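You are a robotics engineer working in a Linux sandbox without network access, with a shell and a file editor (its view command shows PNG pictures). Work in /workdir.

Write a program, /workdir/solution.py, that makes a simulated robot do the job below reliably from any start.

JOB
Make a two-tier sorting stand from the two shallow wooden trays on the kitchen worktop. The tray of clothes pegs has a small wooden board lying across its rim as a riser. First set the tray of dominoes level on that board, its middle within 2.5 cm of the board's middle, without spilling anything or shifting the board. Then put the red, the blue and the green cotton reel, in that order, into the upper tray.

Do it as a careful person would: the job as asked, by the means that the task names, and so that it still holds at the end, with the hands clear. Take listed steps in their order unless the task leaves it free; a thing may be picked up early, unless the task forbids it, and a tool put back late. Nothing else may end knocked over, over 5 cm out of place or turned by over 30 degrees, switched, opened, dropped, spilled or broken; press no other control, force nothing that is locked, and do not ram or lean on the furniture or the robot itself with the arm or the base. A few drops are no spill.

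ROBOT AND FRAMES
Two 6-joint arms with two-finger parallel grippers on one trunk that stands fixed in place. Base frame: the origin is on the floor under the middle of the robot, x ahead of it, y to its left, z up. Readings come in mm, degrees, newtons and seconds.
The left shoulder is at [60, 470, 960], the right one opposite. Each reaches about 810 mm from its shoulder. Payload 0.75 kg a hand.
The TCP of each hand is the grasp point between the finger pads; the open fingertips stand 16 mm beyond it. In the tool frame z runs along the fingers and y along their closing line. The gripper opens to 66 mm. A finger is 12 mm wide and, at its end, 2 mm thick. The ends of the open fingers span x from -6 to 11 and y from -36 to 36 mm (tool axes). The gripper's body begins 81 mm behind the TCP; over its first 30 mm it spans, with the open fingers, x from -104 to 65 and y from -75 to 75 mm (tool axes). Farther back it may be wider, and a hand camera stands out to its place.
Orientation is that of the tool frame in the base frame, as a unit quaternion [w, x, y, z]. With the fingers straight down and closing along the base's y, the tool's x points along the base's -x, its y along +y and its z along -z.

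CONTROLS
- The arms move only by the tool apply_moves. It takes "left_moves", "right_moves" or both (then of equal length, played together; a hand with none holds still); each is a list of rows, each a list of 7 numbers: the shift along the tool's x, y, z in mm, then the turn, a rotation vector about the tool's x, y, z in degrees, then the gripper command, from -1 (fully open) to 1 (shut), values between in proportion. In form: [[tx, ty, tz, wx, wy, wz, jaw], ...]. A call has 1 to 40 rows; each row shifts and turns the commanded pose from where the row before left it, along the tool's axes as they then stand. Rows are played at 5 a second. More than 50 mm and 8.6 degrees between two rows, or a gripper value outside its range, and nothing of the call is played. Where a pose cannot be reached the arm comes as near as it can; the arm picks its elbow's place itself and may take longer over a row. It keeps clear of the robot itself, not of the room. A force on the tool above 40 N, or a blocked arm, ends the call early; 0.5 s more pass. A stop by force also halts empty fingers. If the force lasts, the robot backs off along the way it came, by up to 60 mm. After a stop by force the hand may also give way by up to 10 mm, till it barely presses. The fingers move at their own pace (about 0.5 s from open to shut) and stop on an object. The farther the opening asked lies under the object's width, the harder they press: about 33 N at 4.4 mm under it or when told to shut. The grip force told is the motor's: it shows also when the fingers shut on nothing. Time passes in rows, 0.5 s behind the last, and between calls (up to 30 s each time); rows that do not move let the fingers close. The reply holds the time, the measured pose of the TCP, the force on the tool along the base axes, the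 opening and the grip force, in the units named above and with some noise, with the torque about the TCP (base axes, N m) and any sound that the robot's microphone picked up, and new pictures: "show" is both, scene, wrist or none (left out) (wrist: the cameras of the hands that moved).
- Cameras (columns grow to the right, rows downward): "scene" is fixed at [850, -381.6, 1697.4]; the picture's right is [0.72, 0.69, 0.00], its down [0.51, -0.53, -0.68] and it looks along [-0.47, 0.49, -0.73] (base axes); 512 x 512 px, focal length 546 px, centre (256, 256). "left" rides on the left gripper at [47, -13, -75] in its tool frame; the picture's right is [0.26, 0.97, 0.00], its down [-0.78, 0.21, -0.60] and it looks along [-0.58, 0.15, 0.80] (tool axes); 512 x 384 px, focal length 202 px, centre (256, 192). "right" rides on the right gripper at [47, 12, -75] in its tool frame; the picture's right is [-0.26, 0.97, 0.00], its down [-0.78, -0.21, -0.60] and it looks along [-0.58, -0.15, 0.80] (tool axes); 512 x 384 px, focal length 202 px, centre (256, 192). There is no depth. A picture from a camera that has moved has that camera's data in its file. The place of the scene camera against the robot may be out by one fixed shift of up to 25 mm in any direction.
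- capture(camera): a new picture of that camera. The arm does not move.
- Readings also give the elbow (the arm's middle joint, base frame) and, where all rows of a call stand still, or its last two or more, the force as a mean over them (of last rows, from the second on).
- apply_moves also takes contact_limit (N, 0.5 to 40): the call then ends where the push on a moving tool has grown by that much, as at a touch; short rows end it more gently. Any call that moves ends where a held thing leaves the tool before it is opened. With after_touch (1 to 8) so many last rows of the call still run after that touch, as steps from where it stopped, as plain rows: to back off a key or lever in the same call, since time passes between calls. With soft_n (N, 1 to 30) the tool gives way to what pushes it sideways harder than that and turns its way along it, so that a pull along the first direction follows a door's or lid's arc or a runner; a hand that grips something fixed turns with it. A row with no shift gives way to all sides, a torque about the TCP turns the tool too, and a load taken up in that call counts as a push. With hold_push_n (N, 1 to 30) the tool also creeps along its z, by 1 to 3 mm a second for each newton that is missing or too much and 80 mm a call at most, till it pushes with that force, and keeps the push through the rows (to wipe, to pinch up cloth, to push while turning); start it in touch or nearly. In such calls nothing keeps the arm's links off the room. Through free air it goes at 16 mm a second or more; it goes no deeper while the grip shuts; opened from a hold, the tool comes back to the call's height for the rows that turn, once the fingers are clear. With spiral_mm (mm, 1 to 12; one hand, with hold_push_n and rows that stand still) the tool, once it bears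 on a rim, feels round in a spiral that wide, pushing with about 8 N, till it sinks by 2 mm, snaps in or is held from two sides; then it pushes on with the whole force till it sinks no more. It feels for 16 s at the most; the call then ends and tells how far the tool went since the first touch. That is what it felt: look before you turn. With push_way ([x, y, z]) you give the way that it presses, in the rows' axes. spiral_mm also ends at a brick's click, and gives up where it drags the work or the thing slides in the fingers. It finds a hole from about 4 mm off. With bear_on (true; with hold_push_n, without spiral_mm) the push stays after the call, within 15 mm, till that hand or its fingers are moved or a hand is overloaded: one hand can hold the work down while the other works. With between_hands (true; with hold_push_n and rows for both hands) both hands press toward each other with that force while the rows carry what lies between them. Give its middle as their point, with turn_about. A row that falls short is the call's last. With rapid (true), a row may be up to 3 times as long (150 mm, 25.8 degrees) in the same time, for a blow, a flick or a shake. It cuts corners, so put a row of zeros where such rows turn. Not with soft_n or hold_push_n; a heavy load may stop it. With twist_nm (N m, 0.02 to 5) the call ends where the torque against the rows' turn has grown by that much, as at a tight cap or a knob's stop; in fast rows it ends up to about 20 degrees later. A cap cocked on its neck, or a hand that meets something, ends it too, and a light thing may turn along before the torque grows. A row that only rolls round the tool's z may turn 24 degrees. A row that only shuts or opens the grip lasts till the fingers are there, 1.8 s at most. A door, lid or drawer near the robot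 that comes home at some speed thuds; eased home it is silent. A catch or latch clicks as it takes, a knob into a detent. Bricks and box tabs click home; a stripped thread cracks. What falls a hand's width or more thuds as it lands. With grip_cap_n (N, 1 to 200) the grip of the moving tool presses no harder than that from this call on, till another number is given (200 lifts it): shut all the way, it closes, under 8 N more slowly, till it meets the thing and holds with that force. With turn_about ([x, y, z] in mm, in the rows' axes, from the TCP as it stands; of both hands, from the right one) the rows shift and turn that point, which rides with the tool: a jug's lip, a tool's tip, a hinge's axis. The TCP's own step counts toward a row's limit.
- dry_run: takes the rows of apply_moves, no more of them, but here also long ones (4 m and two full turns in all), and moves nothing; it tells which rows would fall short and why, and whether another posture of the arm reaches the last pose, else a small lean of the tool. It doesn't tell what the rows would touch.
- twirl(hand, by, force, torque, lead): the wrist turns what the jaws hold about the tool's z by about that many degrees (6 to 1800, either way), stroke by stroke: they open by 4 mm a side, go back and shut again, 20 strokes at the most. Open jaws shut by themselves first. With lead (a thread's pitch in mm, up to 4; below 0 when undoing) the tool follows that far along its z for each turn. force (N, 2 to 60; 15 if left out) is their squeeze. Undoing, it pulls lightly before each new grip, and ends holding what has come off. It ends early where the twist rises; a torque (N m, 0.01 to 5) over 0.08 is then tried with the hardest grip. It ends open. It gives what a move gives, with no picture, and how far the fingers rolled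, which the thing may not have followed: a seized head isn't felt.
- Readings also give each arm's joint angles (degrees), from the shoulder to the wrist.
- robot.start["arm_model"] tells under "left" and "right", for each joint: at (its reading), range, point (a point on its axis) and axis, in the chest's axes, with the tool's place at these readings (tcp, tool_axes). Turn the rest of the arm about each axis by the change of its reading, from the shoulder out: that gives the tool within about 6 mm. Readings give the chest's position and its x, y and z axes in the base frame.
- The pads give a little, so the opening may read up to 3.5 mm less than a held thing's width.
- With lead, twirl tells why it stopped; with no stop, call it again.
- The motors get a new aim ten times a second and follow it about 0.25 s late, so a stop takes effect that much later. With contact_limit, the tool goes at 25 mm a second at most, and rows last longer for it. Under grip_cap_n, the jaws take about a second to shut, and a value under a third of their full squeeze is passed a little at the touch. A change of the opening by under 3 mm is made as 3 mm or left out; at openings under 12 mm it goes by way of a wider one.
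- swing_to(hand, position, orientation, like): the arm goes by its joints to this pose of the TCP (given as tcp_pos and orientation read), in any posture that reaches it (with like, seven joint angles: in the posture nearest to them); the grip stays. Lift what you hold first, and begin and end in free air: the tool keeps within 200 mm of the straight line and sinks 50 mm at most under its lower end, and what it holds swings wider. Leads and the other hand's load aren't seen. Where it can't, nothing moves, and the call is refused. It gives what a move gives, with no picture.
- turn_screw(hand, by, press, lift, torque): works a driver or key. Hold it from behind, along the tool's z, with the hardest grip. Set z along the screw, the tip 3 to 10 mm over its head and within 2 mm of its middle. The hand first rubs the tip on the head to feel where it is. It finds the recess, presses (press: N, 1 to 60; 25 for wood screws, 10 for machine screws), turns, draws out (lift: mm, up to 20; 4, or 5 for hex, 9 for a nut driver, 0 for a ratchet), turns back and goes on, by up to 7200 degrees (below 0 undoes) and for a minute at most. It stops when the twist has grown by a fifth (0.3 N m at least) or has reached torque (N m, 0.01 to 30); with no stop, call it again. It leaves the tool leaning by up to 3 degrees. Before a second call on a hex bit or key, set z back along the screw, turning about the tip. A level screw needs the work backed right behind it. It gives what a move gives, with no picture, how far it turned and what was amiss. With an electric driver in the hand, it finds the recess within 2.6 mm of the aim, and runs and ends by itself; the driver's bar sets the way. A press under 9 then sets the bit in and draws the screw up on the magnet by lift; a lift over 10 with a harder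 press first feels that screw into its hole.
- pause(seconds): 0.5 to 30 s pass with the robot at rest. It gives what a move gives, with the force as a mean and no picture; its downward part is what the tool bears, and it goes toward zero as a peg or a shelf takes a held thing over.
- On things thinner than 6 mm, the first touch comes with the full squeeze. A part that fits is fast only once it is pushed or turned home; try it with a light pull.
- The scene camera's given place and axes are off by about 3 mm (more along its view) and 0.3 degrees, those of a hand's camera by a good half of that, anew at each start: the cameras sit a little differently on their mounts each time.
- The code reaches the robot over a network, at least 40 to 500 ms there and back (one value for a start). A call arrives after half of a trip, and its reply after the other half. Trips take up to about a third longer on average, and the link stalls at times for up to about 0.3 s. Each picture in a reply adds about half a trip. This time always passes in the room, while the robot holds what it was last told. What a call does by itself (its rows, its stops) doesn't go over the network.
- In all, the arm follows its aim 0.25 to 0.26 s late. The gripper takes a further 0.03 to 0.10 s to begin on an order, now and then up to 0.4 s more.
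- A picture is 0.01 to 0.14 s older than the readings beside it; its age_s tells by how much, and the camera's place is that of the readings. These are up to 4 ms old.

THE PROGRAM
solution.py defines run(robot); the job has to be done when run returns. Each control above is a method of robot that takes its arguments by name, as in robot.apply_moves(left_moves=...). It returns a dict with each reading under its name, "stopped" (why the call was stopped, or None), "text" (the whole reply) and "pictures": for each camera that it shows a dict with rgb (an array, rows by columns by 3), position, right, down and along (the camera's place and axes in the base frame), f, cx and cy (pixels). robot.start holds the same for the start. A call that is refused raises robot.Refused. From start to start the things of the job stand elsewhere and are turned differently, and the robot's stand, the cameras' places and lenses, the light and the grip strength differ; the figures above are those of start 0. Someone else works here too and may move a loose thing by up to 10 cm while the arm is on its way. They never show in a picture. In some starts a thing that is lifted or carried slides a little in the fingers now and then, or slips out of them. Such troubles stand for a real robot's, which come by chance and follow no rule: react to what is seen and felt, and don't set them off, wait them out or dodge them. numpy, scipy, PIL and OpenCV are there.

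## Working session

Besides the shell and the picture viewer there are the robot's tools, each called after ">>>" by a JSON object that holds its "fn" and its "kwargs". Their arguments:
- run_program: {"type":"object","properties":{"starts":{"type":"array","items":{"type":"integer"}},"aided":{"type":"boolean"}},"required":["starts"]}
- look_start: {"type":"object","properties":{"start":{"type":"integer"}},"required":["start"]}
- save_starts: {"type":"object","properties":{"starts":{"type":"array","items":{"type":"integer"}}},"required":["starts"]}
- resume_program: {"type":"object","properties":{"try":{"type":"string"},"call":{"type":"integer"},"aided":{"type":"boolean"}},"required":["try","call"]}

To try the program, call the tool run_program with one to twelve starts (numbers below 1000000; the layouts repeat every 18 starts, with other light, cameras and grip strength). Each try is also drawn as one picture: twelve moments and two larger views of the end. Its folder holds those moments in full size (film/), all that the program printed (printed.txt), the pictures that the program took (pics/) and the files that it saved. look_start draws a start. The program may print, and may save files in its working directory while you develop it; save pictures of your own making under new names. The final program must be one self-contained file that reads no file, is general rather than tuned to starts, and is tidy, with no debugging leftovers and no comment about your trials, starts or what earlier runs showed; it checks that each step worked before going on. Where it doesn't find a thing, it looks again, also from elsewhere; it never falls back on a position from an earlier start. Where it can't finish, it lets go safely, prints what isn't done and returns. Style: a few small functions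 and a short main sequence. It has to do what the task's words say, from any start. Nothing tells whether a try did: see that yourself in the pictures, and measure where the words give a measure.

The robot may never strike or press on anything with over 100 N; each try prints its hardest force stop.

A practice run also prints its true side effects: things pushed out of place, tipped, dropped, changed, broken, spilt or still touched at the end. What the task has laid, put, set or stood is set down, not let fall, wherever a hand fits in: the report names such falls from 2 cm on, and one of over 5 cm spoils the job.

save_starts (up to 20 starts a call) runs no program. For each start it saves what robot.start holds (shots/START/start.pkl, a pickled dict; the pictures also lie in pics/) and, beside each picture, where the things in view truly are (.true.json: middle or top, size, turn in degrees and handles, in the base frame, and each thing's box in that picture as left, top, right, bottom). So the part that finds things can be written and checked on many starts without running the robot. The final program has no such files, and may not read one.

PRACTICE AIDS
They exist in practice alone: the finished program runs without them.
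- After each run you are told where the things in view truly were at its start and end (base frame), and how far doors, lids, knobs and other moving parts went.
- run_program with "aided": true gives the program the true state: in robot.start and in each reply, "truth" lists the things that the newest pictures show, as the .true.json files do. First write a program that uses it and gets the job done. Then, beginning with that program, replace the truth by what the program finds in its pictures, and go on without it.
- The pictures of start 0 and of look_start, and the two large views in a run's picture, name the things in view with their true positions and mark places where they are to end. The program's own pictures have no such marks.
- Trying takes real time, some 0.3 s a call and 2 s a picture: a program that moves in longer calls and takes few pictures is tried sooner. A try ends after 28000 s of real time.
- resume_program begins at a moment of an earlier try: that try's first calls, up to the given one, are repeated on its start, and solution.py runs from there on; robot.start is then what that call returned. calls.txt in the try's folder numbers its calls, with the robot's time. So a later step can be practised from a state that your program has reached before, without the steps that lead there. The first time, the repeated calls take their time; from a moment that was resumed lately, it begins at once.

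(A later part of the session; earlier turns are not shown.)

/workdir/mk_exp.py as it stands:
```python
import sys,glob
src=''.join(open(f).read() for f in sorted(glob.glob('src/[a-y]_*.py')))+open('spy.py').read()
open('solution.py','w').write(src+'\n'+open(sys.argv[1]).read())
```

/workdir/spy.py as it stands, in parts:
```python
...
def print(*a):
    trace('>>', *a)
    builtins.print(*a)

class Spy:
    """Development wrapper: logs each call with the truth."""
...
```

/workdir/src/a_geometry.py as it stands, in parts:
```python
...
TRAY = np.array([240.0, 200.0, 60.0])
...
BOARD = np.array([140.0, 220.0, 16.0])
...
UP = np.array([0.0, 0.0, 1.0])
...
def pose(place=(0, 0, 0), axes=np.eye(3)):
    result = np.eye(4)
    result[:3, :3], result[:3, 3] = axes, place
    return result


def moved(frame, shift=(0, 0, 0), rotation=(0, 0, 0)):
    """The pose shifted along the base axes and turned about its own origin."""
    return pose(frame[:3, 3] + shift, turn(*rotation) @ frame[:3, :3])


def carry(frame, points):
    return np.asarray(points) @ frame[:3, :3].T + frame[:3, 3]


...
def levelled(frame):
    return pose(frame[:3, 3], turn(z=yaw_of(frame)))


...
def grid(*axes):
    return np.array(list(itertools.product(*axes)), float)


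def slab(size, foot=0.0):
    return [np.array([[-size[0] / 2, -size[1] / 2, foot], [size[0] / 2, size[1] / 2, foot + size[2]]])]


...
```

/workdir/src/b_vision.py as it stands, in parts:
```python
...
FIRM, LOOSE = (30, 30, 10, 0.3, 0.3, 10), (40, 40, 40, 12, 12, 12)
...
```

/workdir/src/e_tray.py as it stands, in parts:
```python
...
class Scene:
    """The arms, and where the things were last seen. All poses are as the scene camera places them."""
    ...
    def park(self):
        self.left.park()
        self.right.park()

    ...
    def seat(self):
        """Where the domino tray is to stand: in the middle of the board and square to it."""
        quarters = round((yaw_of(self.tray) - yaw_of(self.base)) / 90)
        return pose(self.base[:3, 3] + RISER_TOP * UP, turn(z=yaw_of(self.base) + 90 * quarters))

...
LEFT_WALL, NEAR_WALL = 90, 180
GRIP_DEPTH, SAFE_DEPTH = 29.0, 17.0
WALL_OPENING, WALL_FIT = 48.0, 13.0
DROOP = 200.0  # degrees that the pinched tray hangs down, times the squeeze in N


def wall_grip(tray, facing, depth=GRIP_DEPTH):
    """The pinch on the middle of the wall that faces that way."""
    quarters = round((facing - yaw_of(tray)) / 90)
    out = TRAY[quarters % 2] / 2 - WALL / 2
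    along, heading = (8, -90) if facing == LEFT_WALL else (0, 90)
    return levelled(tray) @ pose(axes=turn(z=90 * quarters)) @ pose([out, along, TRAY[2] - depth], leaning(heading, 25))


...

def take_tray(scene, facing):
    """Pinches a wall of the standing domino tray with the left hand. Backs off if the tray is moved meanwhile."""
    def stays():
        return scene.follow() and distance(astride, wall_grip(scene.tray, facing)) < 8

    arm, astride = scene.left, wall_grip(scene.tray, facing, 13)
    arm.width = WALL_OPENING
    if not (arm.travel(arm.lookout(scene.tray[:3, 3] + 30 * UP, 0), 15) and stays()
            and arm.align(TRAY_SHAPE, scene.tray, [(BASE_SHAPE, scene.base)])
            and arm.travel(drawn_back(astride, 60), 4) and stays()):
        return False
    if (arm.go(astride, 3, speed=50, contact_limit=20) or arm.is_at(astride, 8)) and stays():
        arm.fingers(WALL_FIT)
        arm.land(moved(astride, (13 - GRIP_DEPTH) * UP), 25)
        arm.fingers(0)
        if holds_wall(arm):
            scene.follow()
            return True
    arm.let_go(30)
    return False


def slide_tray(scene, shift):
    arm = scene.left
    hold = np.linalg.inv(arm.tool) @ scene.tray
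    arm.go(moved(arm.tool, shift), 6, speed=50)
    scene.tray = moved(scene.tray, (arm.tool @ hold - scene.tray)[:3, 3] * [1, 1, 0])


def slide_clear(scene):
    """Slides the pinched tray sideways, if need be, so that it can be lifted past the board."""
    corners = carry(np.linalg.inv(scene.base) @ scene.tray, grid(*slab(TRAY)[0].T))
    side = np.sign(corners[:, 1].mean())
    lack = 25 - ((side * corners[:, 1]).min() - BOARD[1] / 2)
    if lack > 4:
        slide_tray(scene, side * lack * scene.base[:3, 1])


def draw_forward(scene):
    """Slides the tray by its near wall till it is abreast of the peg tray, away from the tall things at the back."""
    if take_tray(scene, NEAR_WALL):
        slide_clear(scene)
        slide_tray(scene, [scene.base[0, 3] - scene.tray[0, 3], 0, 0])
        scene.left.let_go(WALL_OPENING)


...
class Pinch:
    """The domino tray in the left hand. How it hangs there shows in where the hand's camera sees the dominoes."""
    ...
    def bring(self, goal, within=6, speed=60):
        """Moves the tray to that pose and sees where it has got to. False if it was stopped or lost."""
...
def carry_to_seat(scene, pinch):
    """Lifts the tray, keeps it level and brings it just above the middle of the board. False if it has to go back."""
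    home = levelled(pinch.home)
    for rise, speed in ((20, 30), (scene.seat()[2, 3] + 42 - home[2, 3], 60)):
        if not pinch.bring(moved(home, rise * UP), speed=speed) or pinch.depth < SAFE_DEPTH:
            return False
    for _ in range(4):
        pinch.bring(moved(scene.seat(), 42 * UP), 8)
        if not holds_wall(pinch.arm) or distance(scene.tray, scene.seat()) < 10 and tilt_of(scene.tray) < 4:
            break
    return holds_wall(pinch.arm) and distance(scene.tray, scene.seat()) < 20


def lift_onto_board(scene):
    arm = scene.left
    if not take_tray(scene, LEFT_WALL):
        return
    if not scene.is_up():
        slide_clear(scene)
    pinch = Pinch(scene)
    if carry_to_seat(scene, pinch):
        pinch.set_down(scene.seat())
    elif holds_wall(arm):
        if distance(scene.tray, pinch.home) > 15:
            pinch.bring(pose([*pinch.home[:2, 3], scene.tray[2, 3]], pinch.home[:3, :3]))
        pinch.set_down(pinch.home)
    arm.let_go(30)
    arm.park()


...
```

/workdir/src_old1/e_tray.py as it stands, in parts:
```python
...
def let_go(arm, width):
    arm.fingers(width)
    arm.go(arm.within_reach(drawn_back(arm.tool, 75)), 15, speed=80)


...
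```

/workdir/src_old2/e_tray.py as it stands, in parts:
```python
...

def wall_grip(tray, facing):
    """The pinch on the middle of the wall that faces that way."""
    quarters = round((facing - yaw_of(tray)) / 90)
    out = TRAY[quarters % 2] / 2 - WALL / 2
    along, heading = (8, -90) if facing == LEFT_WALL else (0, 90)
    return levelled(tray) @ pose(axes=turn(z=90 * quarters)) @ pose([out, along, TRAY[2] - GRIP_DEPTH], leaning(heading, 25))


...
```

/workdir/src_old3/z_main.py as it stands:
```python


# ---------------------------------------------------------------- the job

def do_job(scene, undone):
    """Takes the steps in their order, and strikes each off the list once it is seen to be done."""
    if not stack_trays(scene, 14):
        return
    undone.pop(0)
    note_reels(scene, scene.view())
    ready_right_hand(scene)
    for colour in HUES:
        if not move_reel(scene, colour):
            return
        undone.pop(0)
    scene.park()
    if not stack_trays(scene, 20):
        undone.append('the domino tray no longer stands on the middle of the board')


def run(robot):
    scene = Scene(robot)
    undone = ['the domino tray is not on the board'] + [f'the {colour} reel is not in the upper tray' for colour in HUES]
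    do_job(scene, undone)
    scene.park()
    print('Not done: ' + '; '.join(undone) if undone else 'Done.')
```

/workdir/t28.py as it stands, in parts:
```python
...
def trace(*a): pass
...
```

View /workdir/dbg/a.png

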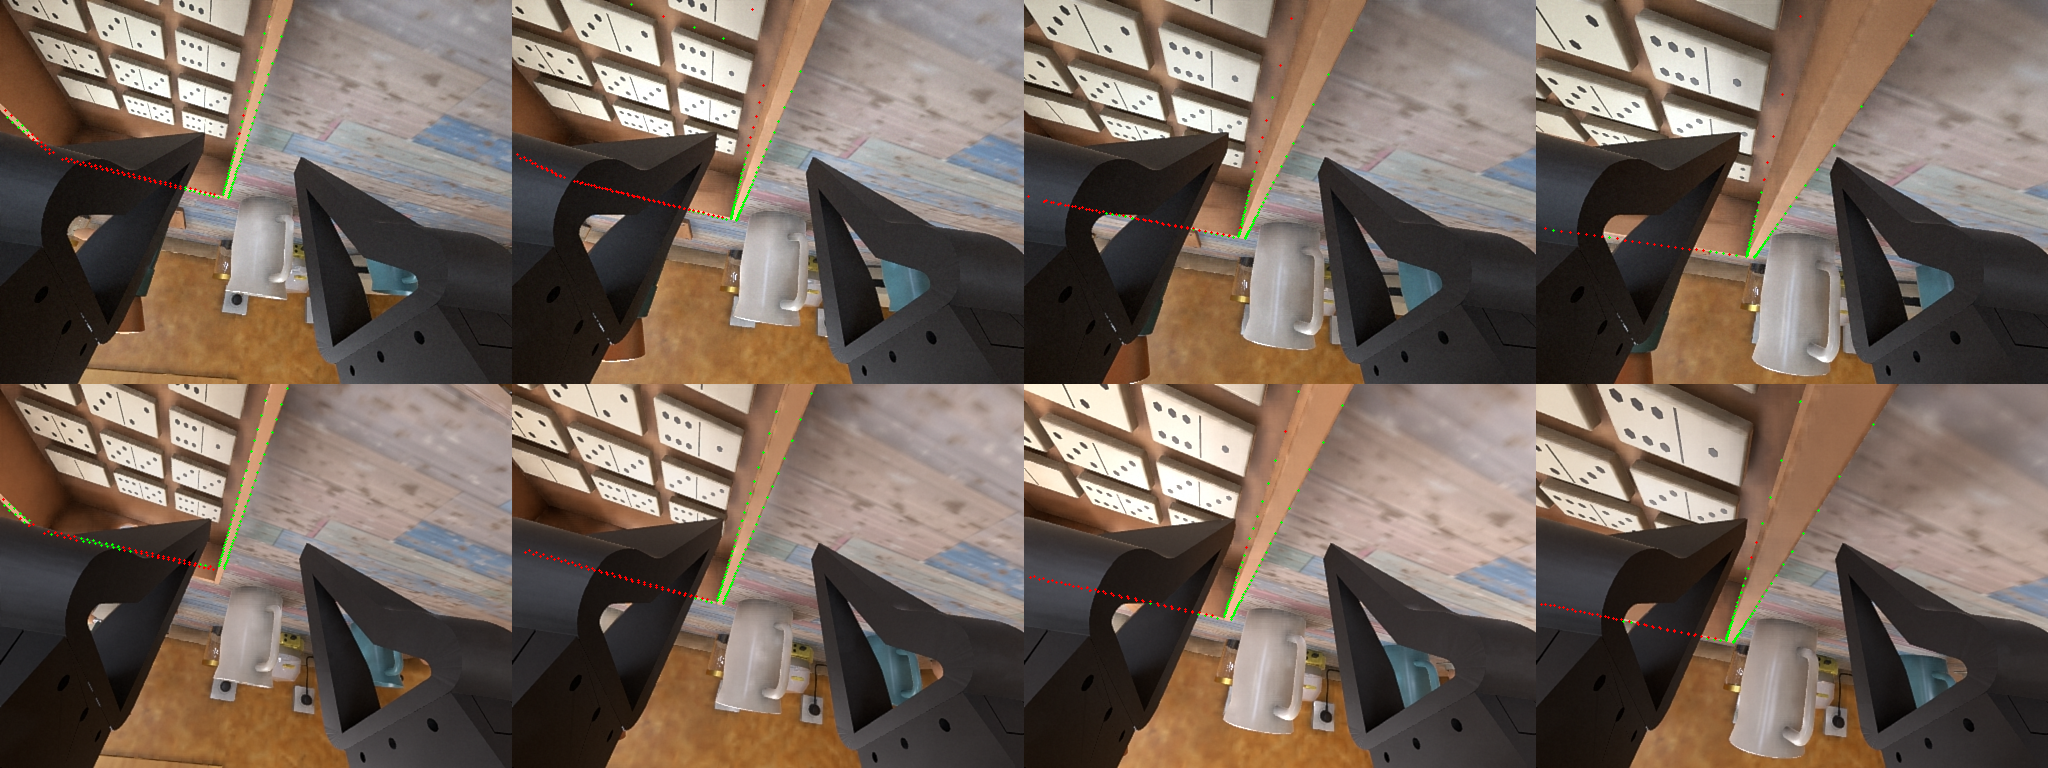

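```bash
cd /workdir; python3 - <<'E'
p='src/e_tray.py'; s=open(p).read()
def rep(a,b):
    global s
    assert s.count(a)==1,(s.count(a),a)
    s=s.replace(a,b)
rep('''GRIP_DEPTH, SAFE_DEPTH = 29.0, 17.0
WALL_OPENING, WALL_FIT = 48.0, 13.0
''','''RIM_DEPTH, SAFE_DEPTH, LIFT_DEPTH = 13.0, 17.0, 28.0  # of the TCP below the rim
WALL_OPENING, WALL_RELEASE, WALL_FIT = 58.0, 24.0, 13.0  # deep down, wide fingers would shove the dominoes
HEADROOM = 32.0
''')
rep('''def wall_grip(tray, facing, depth=GRIP_DEPTH):''','''def wall_grip(tray, facing):''')
rep('''TRAY[2] - depth], leaning''','''TRAY[2] - RIM_DEPTH], leaning''')
rep('''def take_tray(scene, facing):''','''def take_tray(scene, facing, depth):''')
rep('''wall_grip(scene.tray, facing, 13)''','''wall_grip(scene.tray, facing)''')
rep('''moved(astride, (13 - GRIP_DEPTH) * UP)''','''moved(astride, (RIM_DEPTH - depth) * UP)''')
rep('''    arm.let_go(30)
    return False
''','''    arm.let_go(max(arm.width, WALL_RELEASE))
    return False
''')
rep('''take_tray(scene, NEAR_WALL)''','''take_tray(scene, NEAR_WALL, RIM_DEPTH)''')
rep('''take_tray(scene, LEFT_WALL)''','''take_tray(scene, LEFT_WALL, LIFT_DEPTH)''')
rep('''    arm.let_go(30)
    arm.park()''','''    arm.let_go(WALL_RELEASE)
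    arm.park()''')
rep('''def slide_clear(scene):
    """Slides the pinched tray sideways, if need be, so that it can be lifted past the board."""
    corners = carry(np.linalg.inv(scene.base) @ scene.tray, grid(*slab(TRAY)[0].T))
    side = np.sign(corners[:, 1].mean())
    lack = 25 - ((side * corners[:, 1]).min() - BOARD[1] / 2)
    if lack > 4:
        slide_tray(scene, side * lack * scene.base[:3, 1])
''','''def gap_to_board(scene):
    """The room between the domino tray and the end of the board, and the way that widens it."""
    corners = carry(np.linalg.inv(scene.base) @ scene.tray, grid(*slab(TRAY)[0].T))
    side = np.sign(corners[:, 1].mean())
    return (side * corners[:, 1]).min() - BOARD[1] / 2, side * scene.base[:3, 1]


def slide_clear(scene):
    """Slides the pinched tray sideways, if need be, so that it can be lifted past the board."""
    gap, away = gap_to_board(scene)
    if gap < 21:
        slide_tray(scene, (25 - gap) * away)
''')
rep('''    """Lifts the tray, keeps it level and brings it just above the middle of the board. False if it has to go back."""
    home = levelled(pinch.home)
    for rise, speed in ((20, 30), (scene.seat()[2, 3] + 42 - home[2, 3], 60)):
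        if not pinch.bring(moved(home, rise * UP), speed=speed) or pinch.depth < SAFE_DEPTH:
            return False
    for _ in range(4):
        pinch.bring(moved(scene.seat(), 42 * UP), 8)
''','''    """Brings the tray, level and never higher than needed, just above the board's middle. False if it has to go back."""
    gap, away = gap_to_board(scene)
    low = moved(levelled(pinch.home), 20 * UP)
    beside = moved(low, -max(gap - 50, 0) * away)
    high = pose([*beside[:2, 3], scene.seat()[2, 3] + HEADROOM], beside[:3, :3])
    for goal, within, speed in ((low, 6, 30), (beside, 12, 60), (high, 6, 60)):
        if not pinch.bring(goal, within, speed) or pinch.depth < SAFE_DEPTH:
            return False
    for _ in range(4):
        pinch.bring(moved(scene.seat(), HEADROOM * UP), 8)
''')
open(p,'w').write(s)
E
sed -n '/^def carry_to_seat/,$p' src/e_tray.py
```

```text
def carry_to_seat(scene, pinch):
    """Brings the tray, level and never higher than needed, just above the board's middle. False if it has to go back."""
    gap, away = gap_to_board(scene)
    low = moved(levelled(pinch.home), 20 * UP)
    beside = moved(low, -max(gap - 50, 0) * away)
    high = pose([*beside[:2, 3], scene.seat()[2, 3] + HEADROOM], beside[:3, :3])
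    for goal, within, speed in ((low, 6, 30), (beside, 12, 60), (high, 6, 60)):
        if not pinch.bring(goal, within, speed) or pinch.depth < SAFE_DEPTH:
            return False
    for _ in range(4):
        pinch.bring(moved(scene.seat(), HEADROOM * UP), 8)
        if not holds_wall(pinch.arm) or distance(scene.tray, scene.seat()) < 10 and tilt_of(scene.tray) < 4:
            break
    return holds_wall(pinch.arm) and distance(scene.tray, scene.seat()) < 20


def lift_onto_board(scene):
    arm = scene.left
    if not take_tray(scene, LEFT_WALL, LIFT_DEPTH):
        return
    if not scene.is_up():
        slide_clear(scene)
    pinch = Pinch(scene)
    if carry_to_seat(scene, pinch):
        pinch.set_down(scene.seat())
    elif holds_wall(arm):
        if distance(scene.tray, pinch.home) > 15:
            pinch.bring(pose([*pinch.home[:2, 3], scene.tray[2, 3]], pinch.home[:3, :3]))
        pinch.set_down(pinch.home)
    arm.let_go(WALL_RELEASE)
    arm.park()


def stack_trays(scene, within):
    for _ in range(8):
        if not (scene.tray is not None and scene.follow() or scene.survey()):
            continue
        trace('placed', distance(scene.tray, scene.seat()))
        if scene.is_stacked(within):
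            return True
        if not scene.is_up() and scene.tray[0, 3] > scene.base[0, 3] + 60:
            draw_forward(scene)
        else:
            lift_onto_board(scene)
    return False
```

```bash
cd /workdir; python3 - <<'E'
p='src/e_tray.py'; s=open(p).read()
def rep(a,b):
    global s
    assert s.count(a)==1,(s.count(a),a)
    s=s.replace(a,b)
rep('''def gap_to_board(scene):
    """The room between the domino tray and the end of the board, and the way that widens it."""
    corners = carry(np.linalg.inv(scene.base) @ scene.tray, grid(*slab(TRAY)[0].T))
    side = np.sign(corners[:, 1].mean())
    return (side * corners[:, 1]).min() - BOARD[1] / 2, side * scene.base[:3, 1]


def slide_clear(scene):
    """Slides the pinched tray sideways, if need be, so that it can be lifted past the board."""
    gap, away = gap_to_board(scene)
    if gap < 21:
        slide_tray(scene, (25 - gap) * away)
''','''def slide_clear(scene):
    """Slides the pinched tray sideways, if need be, so that it can be lifted past the board."""
    corners = carry(np.linalg.inv(scene.base) @ scene.tray, grid(*slab(TRAY)[0].T))
    side = np.sign(corners[:, 1].mean())
    lack = 25 - ((side * corners[:, 1]).min() - BOARD[1] / 2)
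    if lack > 4:
        slide_tray(scene, side * lack * scene.base[:3, 1])
''')
rep('''    """Brings the tray, level and never higher than needed, just above the board's middle. False if it has to go back."""
    gap, away = gap_to_board(scene)
    low = moved(levelled(pinch.home), 20 * UP)
    beside = moved(low, -max(gap - 50, 0) * away)
    high = pose([*beside[:2, 3], scene.seat()[2, 3] + HEADROOM], beside[:3, :3])
    for goal, within, speed in ((low, 6, 30), (beside, 12, 60), (high, 6, 60)):
        if not pinch.bring(goal, within, speed) or pinch.depth < SAFE_DEPTH:
            return False
''','''    """Lifts the tray, keeps it level and brings it just above the middle of the board. False if it has to go back."""
    home = levelled(pinch.home)
    for rise, speed in ((20, 30), (scene.seat()[2, 3] + HEADROOM - home[2, 3], 60)):
        if not pinch.bring(moved(home, rise * UP), speed=speed) or pinch.depth < SAFE_DEPTH:
            return False
''')
rep("HEADROOM = 32.0","HEADROOM = 35.0")
open(p,'w').write(s)
E
cat > exp3.py <<'E'
exec(open('/dev/null').read()) if False else None
E
python3 - <<'E'
main=open('/workdir/src/z_main.py').read()
open('/workdir/exp3.py','w').write(main+'''

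_run = run
def run(robot):
    import traceback
    # test of the recovery paths: blind first search, wrong belief, off-centre first placement
    global search
    real_search, real_seat, real_survey, state = search, Scene.seat, Scene.survey, {'n': 0, 'off': True}
    def blind(view, shape, others=(), slack=FIRM):
        if slack == FIRM and state['n'] < 2:
            state['n'] += 1
            return None, 0.0, 0
        return real_search(view, shape, others, slack)
    search = blind
    real_down = Pinch.set_down
    def set_down(self, resting):
        if state['off']:
            state['off'] = False
            resting = moved(resting, [18, -14, 0], [0, 0, 4])
        real_down(self, resting)
    Pinch.set_down = set_down
    def survey(self):
        ok = real_survey(self)
        if ok: self.tray = moved(self.tray, [-45, 70, 0], [0, 0, 12])
        return ok
    Scene.survey = survey
    try:
        _run(Spy(robot))
    except Exception:
        trace(traceback.format_exc()); print("CRASH")
''')
E
python3 mk_exp.py exp3.py
```

```text
(no output)
```

>>> {"fn": "run_program", "kwargs": {"starts": [119,120,108,112], "aided": true}}

```text
start 119: the program ran to its end; ended at 363 s after 205 calls; force stops 0; side effects: none; picture: runs/020_start119/film.png
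truly, at the start (base frame, mm): domino box middle [511.0, 268.0, 935.0], turned -90.0 degrees; bare bread board middle [420.0, 20.0, 973.0], turned -90.0 degrees; cotton reel middle [417.0, -125.0, 924.0], turned 70.0 degrees; cotton reel middle [452.0, -311.0, 924.0], turned -40.0 degrees; cotton reel middle [430.0, -249.0, 924.0], turned 112.0 degrees; clothes peg middle [314.0, 62.0, 916.0], turned -95.0 degrees; clothes peg middle [342.0, 62.0, 916.0], turned -85.0 degrees; clothes peg middle [369.0, 63.0, 916.0], turned -96.0 degrees; clothes peg middle [314.0, -23.0, 916.0], turned -86.0 degrees; clothes peg middle [340.0, -25.0, 916.0], turned -86.0 degrees; clothes peg middle [369.0, -25.0, 916.0], turned -94.0 degrees; peg box middle [420.0, 20.0, 935.0], turned -90.0 degrees; 0-4 domino middle [420.0, 213.0, 914.0], turned -90.0 degrees; clothes peg middle [484.0, 63.0, 916.0], turned -92.0 degrees; 1-4 domino middle [454.0, 212.0, 914.0], turned -90.0 degrees; clothes peg middle [480.0, -22.0, 916.0], turned -94.0 degrees
truly, at the end (base frame, mm): domino box middle [419.0, 21.0, 1011.0], turned -92.0 degrees; bare bread board middle [420.0, 20.0, 973.0], turned -90.0 degrees; cotton reel middle [402.0, 5.0, 1013.0], turned 60.0 degrees; cotton reel middle [437.0, 37.0, 1013.0], turned -20.0 degrees; cotton reel middle [371.0, 71.0, 1013.0], turned 144.0 degrees; water jug middle [637.0, 454.0, 985.0], turned -10.0 degrees
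truly, parts that move: kitchen scale tare button slides from 0 (shut) to 2 (open) mm: -0 at the start, -0 to -0 on the way, -0 at the end
Done.

start 120: the program ran to its end; ended at 197 s after 133 calls; force stops 0; side effects: domino7 tipped; domino11 tipped; picture: runs/020_start120/film.png
truly, at the start (base frame, mm): domino box middle [343.0, 163.0, 935.0], turned -90.0 degrees; bare bread board middle [370.0, -80.0, 973.0], turned -90.0 degrees; cotton reel middle [481.0, -233.0, 924.0], turned -77.0 degrees; cotton reel middle [365.0, -358.0, 924.0], turned 48.0 degrees; cotton reel middle [388.0, -292.0, 924.0], turned -127.0 degrees; clothes peg middle [290.0, -125.0, 916.0], turned -86.0 degrees; clothes peg middle [264.0, -123.0, 916.0], turned -86.0 degrees; clothes peg middle [319.0, -125.0, 916.0], turned -94.0 degrees; peg box middle [370.0, -80.0, 935.0], turned -90.0 degrees; clothes peg middle [292.0, -38.0, 916.0], turned -85.0 degrees; clothes peg middle [264.0, -38.0, 916.0], turned -95.0 degrees; clothes peg middle [319.0, -37.0, 916.0], turned -96.0 degrees; clothes peg middle [462.0, -121.0, 916.0], turned -88.0 degrees; clothes peg middle [434.0, -37.0, 916.0], turned -92.0 degrees; 0-6 domino middle [288.0, 219.0, 914.0], turned -90.0 degrees; 1-6 domino middle [322.0, 219.0, 914.0], turned -90.0 degrees
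truly, at the end (base frame, mm): domino box middle [390.0, -91.0, 1011.0], turned -86.0 degrees; bare bread board middle [370.0, -80.0, 973.0], turned -90.0 degrees; cotton reel middle [481.0, -233.0, 924.0], turned -77.0 degrees; cotton reel middle [365.0, -358.0, 924.0], turned 48.0 degrees; cotton reel middle [388.0, -292.0, 924.0], turned -127.0 degrees; batter jug middle [578.0, 622.0, 965.0], turned 20.0 degrees; mug middle [571.0, -473.0, 948.0], turned -170.0 degrees; egg middle [549.0, 788.0, 936.0], turned -180.0 degrees; teaspoon middle [560.0, -350.0, 909.0], turned -170.0 degrees; water jug middle [586.0, 354.0, 985.0], turned -10.0 degrees; 0-4 domino middle [300.0, -163.0, 990.0], turned -84.0 degrees; 1-4 domino middle [338.0, -160.0, 990.0], turned -79.0 degrees
truly, parts that move: kitchen scale tare button slides from 0 (shut) to 2 (open) mm: -0 at the start, -0 to -0 on the way, -0 at the end
Not done: the domino tray is not on the board; the red reel is not in the upper tray; the blue reel is not in the upper tray; the green reel is not in the upper tray

start 108: the program ran to its end; ended at 169 s after 108 calls; force stops 1, the hardest at 40 N; side effects: none; picture: runs/020_start108/film.png
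truly, at the start (base frame, mm): domino box middle [542.0, 239.0, 935.0], turned -90.0 degrees; bare bread board middle [520.0, 20.0, 973.0], turned -90.0 degrees; cotton reel middle [558.0, -225.0, 924.0], turned -59.0 degrees; cotton reel middle [467.0, -213.0, 924.0], turned 51.0 degrees; cotton reel middle [623.0, -176.0, 924.0], turned -45.0 degrees; clothes peg middle [414.0, -23.0, 916.0], turned -86.0 degrees; clothes peg middle [440.0, -25.0, 916.0], turned -86.0 degrees; clothes peg middle [469.0, -25.0, 916.0], turned -94.0 degrees; clothes peg middle [414.0, 62.0, 916.0], turned -95.0 degrees; clothes peg middle [442.0, 62.0, 916.0], turned -85.0 degrees; clothes peg middle [500.0, -22.0, 916.0], turned -93.0 degrees; peg box middle [520.0, 20.0, 935.0], turned -90.0 degrees; 0-4 domino middle [451.0, 184.0, 914.0], turned -90.0 degrees; clothes peg middle [612.0, -21.0, 916.0], turned -88.0 degrees
truly, at the end (base frame, mm): domino box middle [541.0, -17.0, 1011.0], turned -85.0 degrees; bare bread board middle [520.0, 20.0, 973.0], turned -90.0 degrees; cotton reel middle [558.0, -225.0, 924.0], turned -59.0 degrees; cotton reel middle [467.0, -213.0, 924.0], turned 51.0 degrees; cotton reel middle [623.0, -176.0, 924.0], turned -45.0 degrees
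Not done: the domino tray is not on the board; the red reel is not in the upper tray; the blue reel is not in the upper tray; the green reel is not in the upper tray

start 112: the program ran to its end; ended at 108 s after 76 calls; force stops 0; side effects: none; picture: runs/020_start112/film.png
truly, at the start (base frame, mm): domino box middle [359.0, 340.0, 935.0], turned -90.0 degrees; bare bread board middle [370.0, -30.0, 973.0], turned -90.0 degrees; cotton reel middle [501.0, -182.0, 924.0], turned -32.0 degrees; cotton reel middle [328.0, -357.0, 924.0], turned 62.0 degrees; cotton reel middle [336.0, -197.0, 924.0], turned -93.0 degrees; clothes peg middle [264.0, -73.0, 916.0], turned -86.0 degrees; clothes peg middle [290.0, -75.0, 916.0], turned -86.0 degrees; clothes peg middle [264.0, 12.0, 916.0], turned -95.0 degrees; clothes peg middle [292.0, 12.0, 916.0], turned -85.0 degrees; clothes peg middle [319.0, 13.0, 916.0], turned -96.0 degrees; clothes peg middle [319.0, -75.0, 916.0], turned -94.0 degrees; peg box middle [370.0, -30.0, 935.0], turned -90.0 degrees; clothes peg middle [434.0, 13.0, 916.0], turned -92.0 degrees; 0-4 domino middle [268.0, 285.0, 914.0], turned -90.0 degrees; clothes peg middle [430.0, -71.0, 916.0], turned -94.0 degrees; 1-4 domino middle [302.0, 284.0, 914.0], turned -90.0 degrees
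truly, at the end (base frame, mm): domino box middle [387.0, -43.0, 1011.0], turned -87.0 degrees; bare bread board middle [370.0, -30.0, 973.0], turned -90.0 degrees; cotton reel middle [501.0, -182.0, 924.0], turned -32.0 degrees; cotton reel middle [328.0, -357.0, 924.0], turned 62.0 degrees; cotton reel middle [336.0, -197.0, 924.0], turned -93.0 degrees; batter jug middle [578.0, 672.0, 965.0], turned 20.0 degrees; mug middle [571.0, -423.0, 948.0], turned -170.0 degrees; water jug middle [586.0, 404.0, 985.0], turned -10.0 degrees; enamel bowl middle [635.0, -660.0, 945.0], turned 180.0 degrees
Not done: the domino tray is not on the board; the red reel is not in the upper tray; the blue reel is not in the upper tray; the green reel is not in the upper tray
```

```bash
cd /workdir; for s in 112 108 120; do echo == $s; grep -v "capture" runs/020_start$s/trace.txt | cut -c1-170 | awk '/^placed/{n++} n>=2{print}' | grep -v "^   fit" | head -42; done; echo; grep -v "capture" runs/020_start112/trace.txt | cut -c1-170 | head -30
```

```text
== 112
placed 369.97000911772744
 #19 40s l [ 240  400 1134] z [ 10   0 -56] F [-6  3 -8] op 58.1 0  TRAY [359 340 935] yaw 0 tilt 0
follow base [375.9 -11.6 909.1] tray [365.6 358.2 909.1] [-0.   0.1 -0.1]
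align left 0.94 247 1 offset [ 8.3 17.6  3. ] skew [ 0.5 -0.1  1.3]
 #22 42s l [ 326  436 1121] z [ 25   0 -52] F [-2 -1  5] op 58.1 0  TRAY [359 340 935] yaw 0 tilt 0
 #23 43s l [ 326  436 1008] z [ 24   0 -52] F [-1  1  6] op 58.1 0  TRAY [359 340 935] yaw 0 tilt 0
follow base [375.9 -11.6 909.1] tray [365.6 358.2 909.2] [-0.   0.1 -0.1]
 #25 47s l [349 437 952] z [ 24   0 -52] F [0 0 6] op 58.1 0  TRAY [359 340 935] yaw 0 tilt 0
follow base [375.9 -11.6 909.1] tray [365.6 358.2 909.2] [-0.   0.1 -0.2]
 #27 49s l [348 437 951] z [ 24   0 -52] F [-1 -2  4] op 12.9 0  TRAY [359 340 935] yaw 0 tilt 0
 #28 50s l [350 437 947] z [ 24   0 -52] F [-1 -2  8] op 12.9 0  TRAY [359 340 935] yaw 0 tilt 0
 #29 51s l [350 438 937] z [ 24   0 -52] F [-1  2  8] op 12.9 0  TRAY [359 340 935] yaw 0 tilt 0
 #30 52s l [350 438 937] z [ 24   1 -52] F [-1  2  4] op 6.6 33  TRAY [359 342 935] yaw 0 tilt 0
follow base [375.9 -11.7 909.1] tray [365.6 359.9 909.2] [-0.   0.1 -0.1]
 #33 54s l [343 439 940] z [ 22  -4 -53] F [  5  -3 -17] op 7.4 33  TRAY [354 341 937] yaw 1 tilt 1
watch 1.00 [-0.  -0.1  0.   6.  -2.3  1.5] depth 29
 #35 57s l [352 440 957] z [ 22  -5 -53] F [  3  -2 -16] op 7.4 33  TRAY [361 342 954] yaw 1 tilt 1
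watch 1.00 [-0.1 -0.   0.1  6.6 -2.3  2. ] depth 29
follow base [375.8 -11.6 909.1] tray [367.7 361.8 928.2] [1.  0.2 0.7]
 #38 60s l [ 355  439 1045] z [ 22  -7 -53] F [  4  -3 -13] op 7.4 33  TRAY [ 364  341 1043] yaw 0 tilt 0
watch 0.99 [-0.2 -0.   0.1  6.6 -2.2  2.1] depth 29
follow base [375.8 -11.7 909.1] tray [ 370.5  362.1 1016.8] [-0.2  0.2  0.3]
 #41 68s l [ 362   66 1052] z [ 24  -6 -52] F [-10  18 -13] op 7.4 33  TRAY [ 370  -33 1048] yaw 0 tilt 2
watch 0.98 [-0.7  0.1  0.5  6.9 -2.   2.3] depth 30
follow base [375.7 -11.4 909.1] tray [ 377.5  -14.4 1022.5] [ 0.8 -1.8 -0.2]
 #44 72s l [ 369   54 1040] z [ 23  -5 -52] F [-11  20 -14] op 7.4 33  TRAY [ 384  -45 1036] yaw 4 tilt 1
 #45 73s l [ 372   54 1032] z [ 23  -5 -52] F [ 1 -3  1] op 7.4 33  TRAY [ 387  -44 1028] yaw 4 tilt 1
 #46 74s l [ 372   55 1021] z [ 22  -5 -53] F [ 4 -4  2] op 7.4 33  TRAY [ 388  -43 1018] yaw 4 tilt 0
 #47 76s l [ 373   57 1020] z [ 23  -2 -53] F [-4 11 -6] op 7.4 33  TRAY [ 388  -41 1014] yaw 4 tilt 2
 #48 77s l [ 372   55 1014] z [ 23  -2 -53] F [-5 12 -4] op 7.0 33  TRAY [ 387  -43 1011] yaw 3 tilt 0
 #49 78s l [ 372   55 1014] z [ 23  -2 -53] F [ 3 -5  9] op 7.0 33  TRAY [ 387  -43 1011] yaw 3 tilt 0
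 #50 79s l [ 373   54 1014] z [ 23  -2 -52] F [ 4 -5  9] op 7.0 33  TRAY [ 387  -43 1011] yaw 3 tilt 0
 #51 80s l [ 373   54 1014] z [ 23  -2 -53] F [ 2 -7 11] op 7.0 33  TRAY [ 387  -43 1011] yaw 3 tilt 0
 #52 82s l [ 373   54 1014] z [ 23  -2 -53] F [-1  2 -2] op 24.2 0  TRAY [ 387  -43 1011] yaw 3 tilt 0
 #53 84s l [ 347   54 1074] z [ 21   0 -53] F [ 1  0 -7] op 24.2 0  TRAY [ 387  -43 1011] yaw 3 tilt 0
 #54 84s l [ 345   54 1097] z [ 23  -2 -53] F [ 2 -3 -7] op 24.2 0  TRAY [ 387  -43 1011] yaw 3 tilt 0
 #55 85s l [ 343   57 1130] z [ 23  -3 -52] F [ -5  13 -10] op 24.2 0  TRAY [ 387  -43 1011] yaw 3 tilt 0
 #56 88s l [ 266  567 1165] z [ -1   0 -57] F [11  3  8] op 24.2 0  TRAY [ 387  -43 1011] yaw 3 tilt 0
follow base [375.7 -11.3 909.2] tray [393.9 -24.5 985.3] [-0.   0.1  3.1]
placed 22.4889460688959
 #58 93s l [ 176   -2 1121] z [ 37   2 -44] F [  1  23 -11] op 58.1 0  TRAY [ 387  -43 1011] yaw 3 tilt 0
follow base [375.7 -11.4 909.2] tray [394.  -24.5 985.3] [-0.   0.1  3.1]
== 108
placed 219.53883536555742
 #19 42s l [ 417  266 1134] z [ 10   0 -56] F [-14  10 -14] op 58.0 0  TRAY [542 239 935] yaw 0 tilt 0
follow base [513.    8.9 907.1] tray [535.6 227.4 907. ] [-0.   0.  -0.2]
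align left 0.87 237 10 offset [ -6.1 -12.6   1.7] skew [ 1.6  0.1 -3.4]
 #22 46s l [ 508  333 1121] z [ 25   1 -52] F [ 2 -1  7] op 58.0 0  TRAY [542 239 935] yaw 0 tilt 0
 #23 48s l [ 510  337 1006] z [ 25   2 -52] F [ 4 -2  7] op 58.0 0  TRAY [542 239 935] yaw 0 tilt 0
follow base [513.    8.9 907.1] tray [535.6 227.3 907. ] [-0.   0.  -0.1]
 #25 52s l [533 337 952] z [ 25   2 -52] F [ 2 -1  6] op 58.0 0  TRAY [542 239 935] yaw 0 tilt 0
follow base [513.    9.  907.1] tray [535.6 227.3 907. ] [-0.   0.  -0.1]
 #27 54s l [533 337 951] z [ 24   2 -52] F [0 0 4] op 12.7 0  TRAY [542 239 935] yaw 0 tilt 0
 #28 55s l [535 336 946] z [ 24   2 -52] F [ 2 -1  6] op 12.7 0  TRAY [542 239 935] yaw 0 tilt 0
 #29 56s l [534 337 937] z [ 25   1 -52] F [ 4 -2  6] op 12.7 0  TRAY [542 239 935] yaw 0 tilt 0
 #30 58s l [534 337 936] z [ 25   1 -52] F [ 1 -2  8] op 6.8 22  TRAY [542 241 935] yaw 0 tilt 0
follow base [513.    8.9 907.1] tray [535.6 229.6 907. ] [-0.  0. -0.]
 #32 59s l [535 342 936] z [ 25   1 -52] F [ 8 -9  8] op 6.8 22  TRAY [544 247 935] yaw 0 tilt 0
 #33 60s l [535 351 936] z [ 25   1 -52] F [ 15 -10   8] op 6.8 22  TRAY [545 256 935] yaw 1 tilt 0
 #35 64s l [532 361 935] z [ 23  -5 -52] F [18 -6 -5] op 7.9 22  TRAY [545 265 936] yaw 3 tilt 1
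watch 0.98 [ 0.4 -0.1  0.2  5.6 -1.8  1.4] depth 30
 #37 66s l [530 356 944] z [ 22  -4 -53] F [  0   0 -17] op 7.9 22  TRAY [543 260 943] yaw 2 tilt 1
watch 0.97 [ 0.7 -0.2  0.1  5.5 -2.3  1.4] depth 29
 #39 69s l [535 352 955] z [ 22  -4 -53] F [  2   0 -16] op 7.9 22  TRAY [547 256 953] yaw 2 tilt 1
watch 0.97 [ 0.8 -0.2 -0.1  5.4 -2.4  1.3] depth 29
follow base [513.    8.9 907.1] tray [541.5 245.  925.5] [ 0.5 -0.8  1.5]
 #42 73s l [ 541  349 1046] z [ 22  -5 -53] F [  0   0 -16] op 7.9 22  TRAY [ 549  251 1045] yaw 0 tilt 0
watch 0.97 [ 0.4 -0.   0.3  5.5 -2.1  1.4] depth 30
 #44 76s l [ 537  350 1054] z [ 22  -6 -53] F [22 -8 -1] op 7.9 22  TRAY [ 546  253 1054] yaw 0 tilt 1
watch 0.97 [ 0.1 -0.1  0.6  5.8 -2.2  1.7] depth 30
 #46 78s l [ 532  351 1046] z [ 22  -6 -53] F [23 -6  0] op 7.9 22  TRAY [ 541  254 1045] yaw -1 tilt 0
watch 0.98 [-0.2 -0.1  0.9  5.9 -2.3  1.8] depth 30
follow base [513.1   8.8 907. ] tray [ 534.4  243.  1017.2] [-0.4 -0.1 -0.6]
 #49 85s l [ 506  119 1059] z [ 23  -5 -52] F [-22  21 -19] op 7.9 22  TRAY [ 513   21 1057] yaw -1 tilt 1
watch 0.97 [-0.2 -0.   0.7  5.9 -2.2  1.8] depth 30
 #51 87s l [ 509  115 1047] z [ 22  -5 -53] F [-22  20 -19] op 7.9 22  TRAY [ 517   17 1045] yaw -1 tilt 1
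watch 0.97 [-0.1 -0.   0.6  5.8 -2.2  1.8] depth 30
follow base [513.    9.2 907. ] tray [ 510.1    5.9 1017.9] [ 0.1  0.6 -1. ]
 #54 91s l [ 524  105 1036] z [ 23  -3 -52] F [-24  24 -18] op 7.9 22  TRAY [ 539    8 1034] yaw 4 tilt 1
 #55 92s l [ 524  103 1020] z [ 23  -3 -52] F [ 14 -12   2] op 7.9 22  TRAY [ 540    5 1017] yaw 4 tilt 1
 #56 94s l [ 522  103 1018] z [ 24  -1 -52] F [ 11 -10   3] op 7.7 22  TRAY [ 538    6 1013] yaw 4 tilt 1
 #57 95s l [ 520  104 1016] z [ 24  -1 -52] F [ 6 -6  4] op 7.5 22  TRAY [ 537    7 1013] yaw 4 tilt 1
 #58 96s l [ 520  105 1013] z [ 23   0 -52] F [-19  18  -8] op 7.2 22  TRAY [ 537    8 1011] yaw 4 tilt 0
 #59 98s l [ 522  104 1013] z [ 23   0 -52] F [-23  21  -8] op 7.2 22  TRAY [ 537    7 1011] yaw 4 tilt 0
 #60 99s l [ 523  103 1013] z [ 23  -1 -52] F [ 4 -6  8] op 7.2 22  TRAY [ 538    6 1011] yaw 3 tilt 0
== 120
placed 322.59667368961453
 #21 56s l [ 171  300 1141] z [ 10   0 -56] F [-2  8 -9] op 58.0 0  TRAY [343 163 935] yaw 0 tilt 0
follow base [364.8 -57.3 915.1] tray [337.4 186.9 915.1] [ 0.   0.  -0.1]
follow base [364.8 -57.4 915.3] tray [337.5 186.8 915.3] [ 0.  0. -0.]
placed 245.65797652635183
 #24 58s l [ 215  227 1142] z [ 10   1 -56] F [ -6   9 -10] op 58.0 0  TRAY [343 163 935] yaw 0 tilt 0
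follow base [364.8 -57.4 915.4] tray [337.5 186.7 915.4] [ 0.  0. -0.]
align left 0.93 240 5 offset [-19.7  18.1  13.4] skew [ 4.   6.1 -2.2]
 #27 61s l [ 327  258 1113] z [ 29   4 -49] F [  6 -12   8] op 58.0 0  TRAY [343 163 935] yaw 0 tilt 0
 #28 62s l [ 323  270 1009] z [ 31   3 -48] F [ 3 -3  6] op 58.0 0  TRAY [343 163 935] yaw 0 tilt 0
 #29 63s l [ 322  267 1000] z [ 30   4 -49] F [-6 11 -6] op 58.0 0  TRAY [343 163 935] yaw 0 tilt 0
 #30 64s l [ 323  265 1004] z [ 30   4 -49] F [-8  9 -6] op 58.0 0  TRAY [343 163 935] yaw 0 tilt 0
follow base [364.8 -57.4 915.4] tray [337.5 186.4 915.6] [0. 0. 0.]
 #32 68s l [351 262 954] z [ 30   3 -49] F [ 0 -3  7] op 58.0 0  TRAY [343 163 935] yaw 0 tilt 0
 #33 69s l [350 265 948] z [ 30   4 -49] F [0 0 5] op 58.0 0  TRAY [343 163 935] yaw 0 tilt 0
follow base [364.8 -57.4 915.5] tray [337.4 186.4 915.6] [0. 0. 0.]
 #35 70s l [350 264 948] z [ 30   4 -49] F [-1 -2  3] op 13.0 1  TRAY [343 173 935] yaw 1 tilt 0
 #36 71s l [350 264 945] z [ 30   4 -49] F [ 2 -5  8] op 13.0 1  TRAY [343 173 935] yaw 1 tilt 0
 #37 72s l [349 264 938] z [ 30   4 -49] F [ 1 -6  8] op 13.2 1  TRAY [343 174 935] yaw 1 tilt 0
 #38 73s l [349 264 935] z [ 30   4 -49] F [-1 -4 13] op 13.0 1  TRAY [343 174 935] yaw 1 tilt 0
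 #39 75s l [350 265 935] z [ 30   4 -49] F [-3 -1 11] op 7.5 20  TRAY [343 176 935] yaw 1 tilt 0
follow base [364.8 -57.4 915.5] tray [337.9 199.9 915.7] [0.  0.  1.2]
 #42 78s l [348 271 936] z [ 28  -2 -50] F [ 10 -14  -7] op 7.9 20  TRAY [357 182 942] yaw 9 tilt 2
watch 0.97 [ 0.1 -0.5 -0.8  3.9 -1.4  6.7] depth 26
 #44 81s l [347 268 950] z [ 28  -3 -50] F [  0  -2 -17] op 7.9 20  TRAY [345 177 955] yaw 2 tilt 1
watch 0.97 [-0.1 -0.6 -0.6  4.  -1.3  6.7] depth 27
 #46 83s l [350 267 956] z [ 29  -3 -50] F [  4  -2 -12] op 7.9 20  TRAY [347 175 959] yaw 2 tilt 2
watch 0.97 [-0.9 -0.4  0.5  4.5 -1.4  7. ] depth 28
follow base [364.7 -57.4 915.5] tray [341.7 202.5 937.4] [ 0.8 -1.2  2. ]
 #49 87s l [ 352  259 1027] z [ 29  -5 -49] F [ 1 -2  2] op 0.0 15 STOP stopped in row 6 (left hand): the held thing left the tool; the comman TRAY [348 175 935] yaw 2 ti
 #50 88s l [ 352  259 1027] z [ 29  -5 -49] F [ 2 -3  4] op 24.0 0  TRAY [348 175 935] yaw 2 tilt 0
 #51 90s l [ 327  266 1101] z [ 28  -5 -50] F [ 2  0 -9] op 24.0 0  TRAY [348 175 935] yaw 2 tilt 0
 #52 92s l [ 261  565 1165] z [ -1   0 -57] F [ -4  -4 -10] op 24.0 0  TRAY [348 175 935] yaw 2 tilt 0
follow base [364.7 -57.4 915.5] tray [342.5 199.1 915.7] [0. 0. 2.]
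placed 257.4335516252652
 #54 95s l [ 236  223 1128] z [ 15   4 -55] F [-4 10 -9] op 58.0 0  TRAY [348 175 935] yaw 2 tilt 0
follow base [364.7 -57.4 915.5] tray [342.5 199.1 915.7] [0. 0. 2.]
align left 0.90 238 2 offset [-20.2  19.4  10.3] skew [ 4.2  5.9 -2.4]
 #57 98s l [ 328  268 1114] z [ 29   5 -49] F [  7 -11   7] op 58.0 0  TRAY [348 175 935] yaw 2 tilt 0
 #58 99s l [ 326  279 1012] z [ 30   4 -49] F [ 4 -4  5] op 58.0 0  TRAY [348 175 935] yaw 2 tilt 0
 #59 100s l [ 325  277 1007] z [ 30   5 -49] F [-3  4 -1] op 58.0 0  TRAY [348 175 935] yaw 2 tilt 0
follow base [364.7 -57.3 915.5] tray [342.5 199.  915.7] [0. 0. 2.]

 #1 2s l [ 264  567 1165] z [ -1   0 -57] F [10  3 11] op 65.9 0  TRAY [359 340 935] yaw 0 tilt 0
 #2 5s r [ 266 -566 1165] z [ -1   0 -57] F [10 -4 10] op 65.9 0  [ 501 -182  924] [ 328 -357  924] [ 336 -197  924]
   fit 0.00 0
 #4 7s l [ 302  390 1224] z [ 10  -4 -56] F [ -8   4 -11] op 65.9 0  TRAY [359 340 935] yaw 0 tilt 0
   fit 0.54 198
 #7 14s l [ 266  566 1165] z [ -1   0 -57] F [10  4  8] op 65.9 0  TRAY [359 340 935] yaw 0 tilt 0
 #8 17s r [ 332 -176 1197] z [ 12  15 -54] F [ -9 -10 -11] op 65.9 0  [ 501 -182  924] [ 328 -357  924] [ 336 -197  924]
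   fit 0.90 341
 #11 26s r [ 266 -567 1165] z [ -1   0 -57] F [12 -4  8] op 65.9 0  [ 501 -182  924] [ 328 -357  924] [ 336 -197  924]
   fit 0.00 0
 #12 28s l [ 303  390 1222] z [  9  -4 -56] F [ -9   3 -11] op 65.9 0  TRAY [359 340 935] yaw 0 tilt 0
   fit 0.85 300
 #15 35s l [ 265  566 1165] z [ -1   0 -57] F [11  4  9] op 65.9 0  TRAY [359 340 935] yaw 0 tilt 0
placed 445.1157444132077
 #16 37s l [ 195  469 1138] z [ 10   0 -56] F [ 7  2 10] op 58.1 0  TRAY [359 340 935] yaw 0 tilt 0
   fit 0.84 298
   fit 0.91 347
follow base [376.  -11.5 909. ] tray [365.6 358.4 909. ] [ 0.   0.1 -0.1]
   fit 0.83 294
   fit 0.91 345
follow base [376.  -11.6 909.1] tray [365.6 358.3 909.1] [-0.   0.1 -0.1]
placed 369.97000911772744
 #19 40s l [ 240  400 1134] z [ 10   0 -56] F [-6  3 -8] op 58.1 0  TRAY [359 340 935] yaw 0 tilt 0
   fit 0.84 295
   fit 0.91 345
follow base [375.9 -11.6 909.1] tray [365.6 358.2 909.1] [-0.   0.1 -0.1]
align left 0.94 247 1 offset [ 8.3 17.6  3. ] skew [ 0.5 -0.1  1.3]
 #22 42s l [ 326  436 1121] z [ 25   0 -52] F [-2 -1  5] op 58.1 0  TRAY [359 340 935] yaw 0 tilt 0
 #23 43s l [ 326  436 1008] z [ 24   0 -52] F [-1  1  6] op 58.1 0  TRAY [359 340 935] yaw 0 tilt 0
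   fit 0.82 291
```

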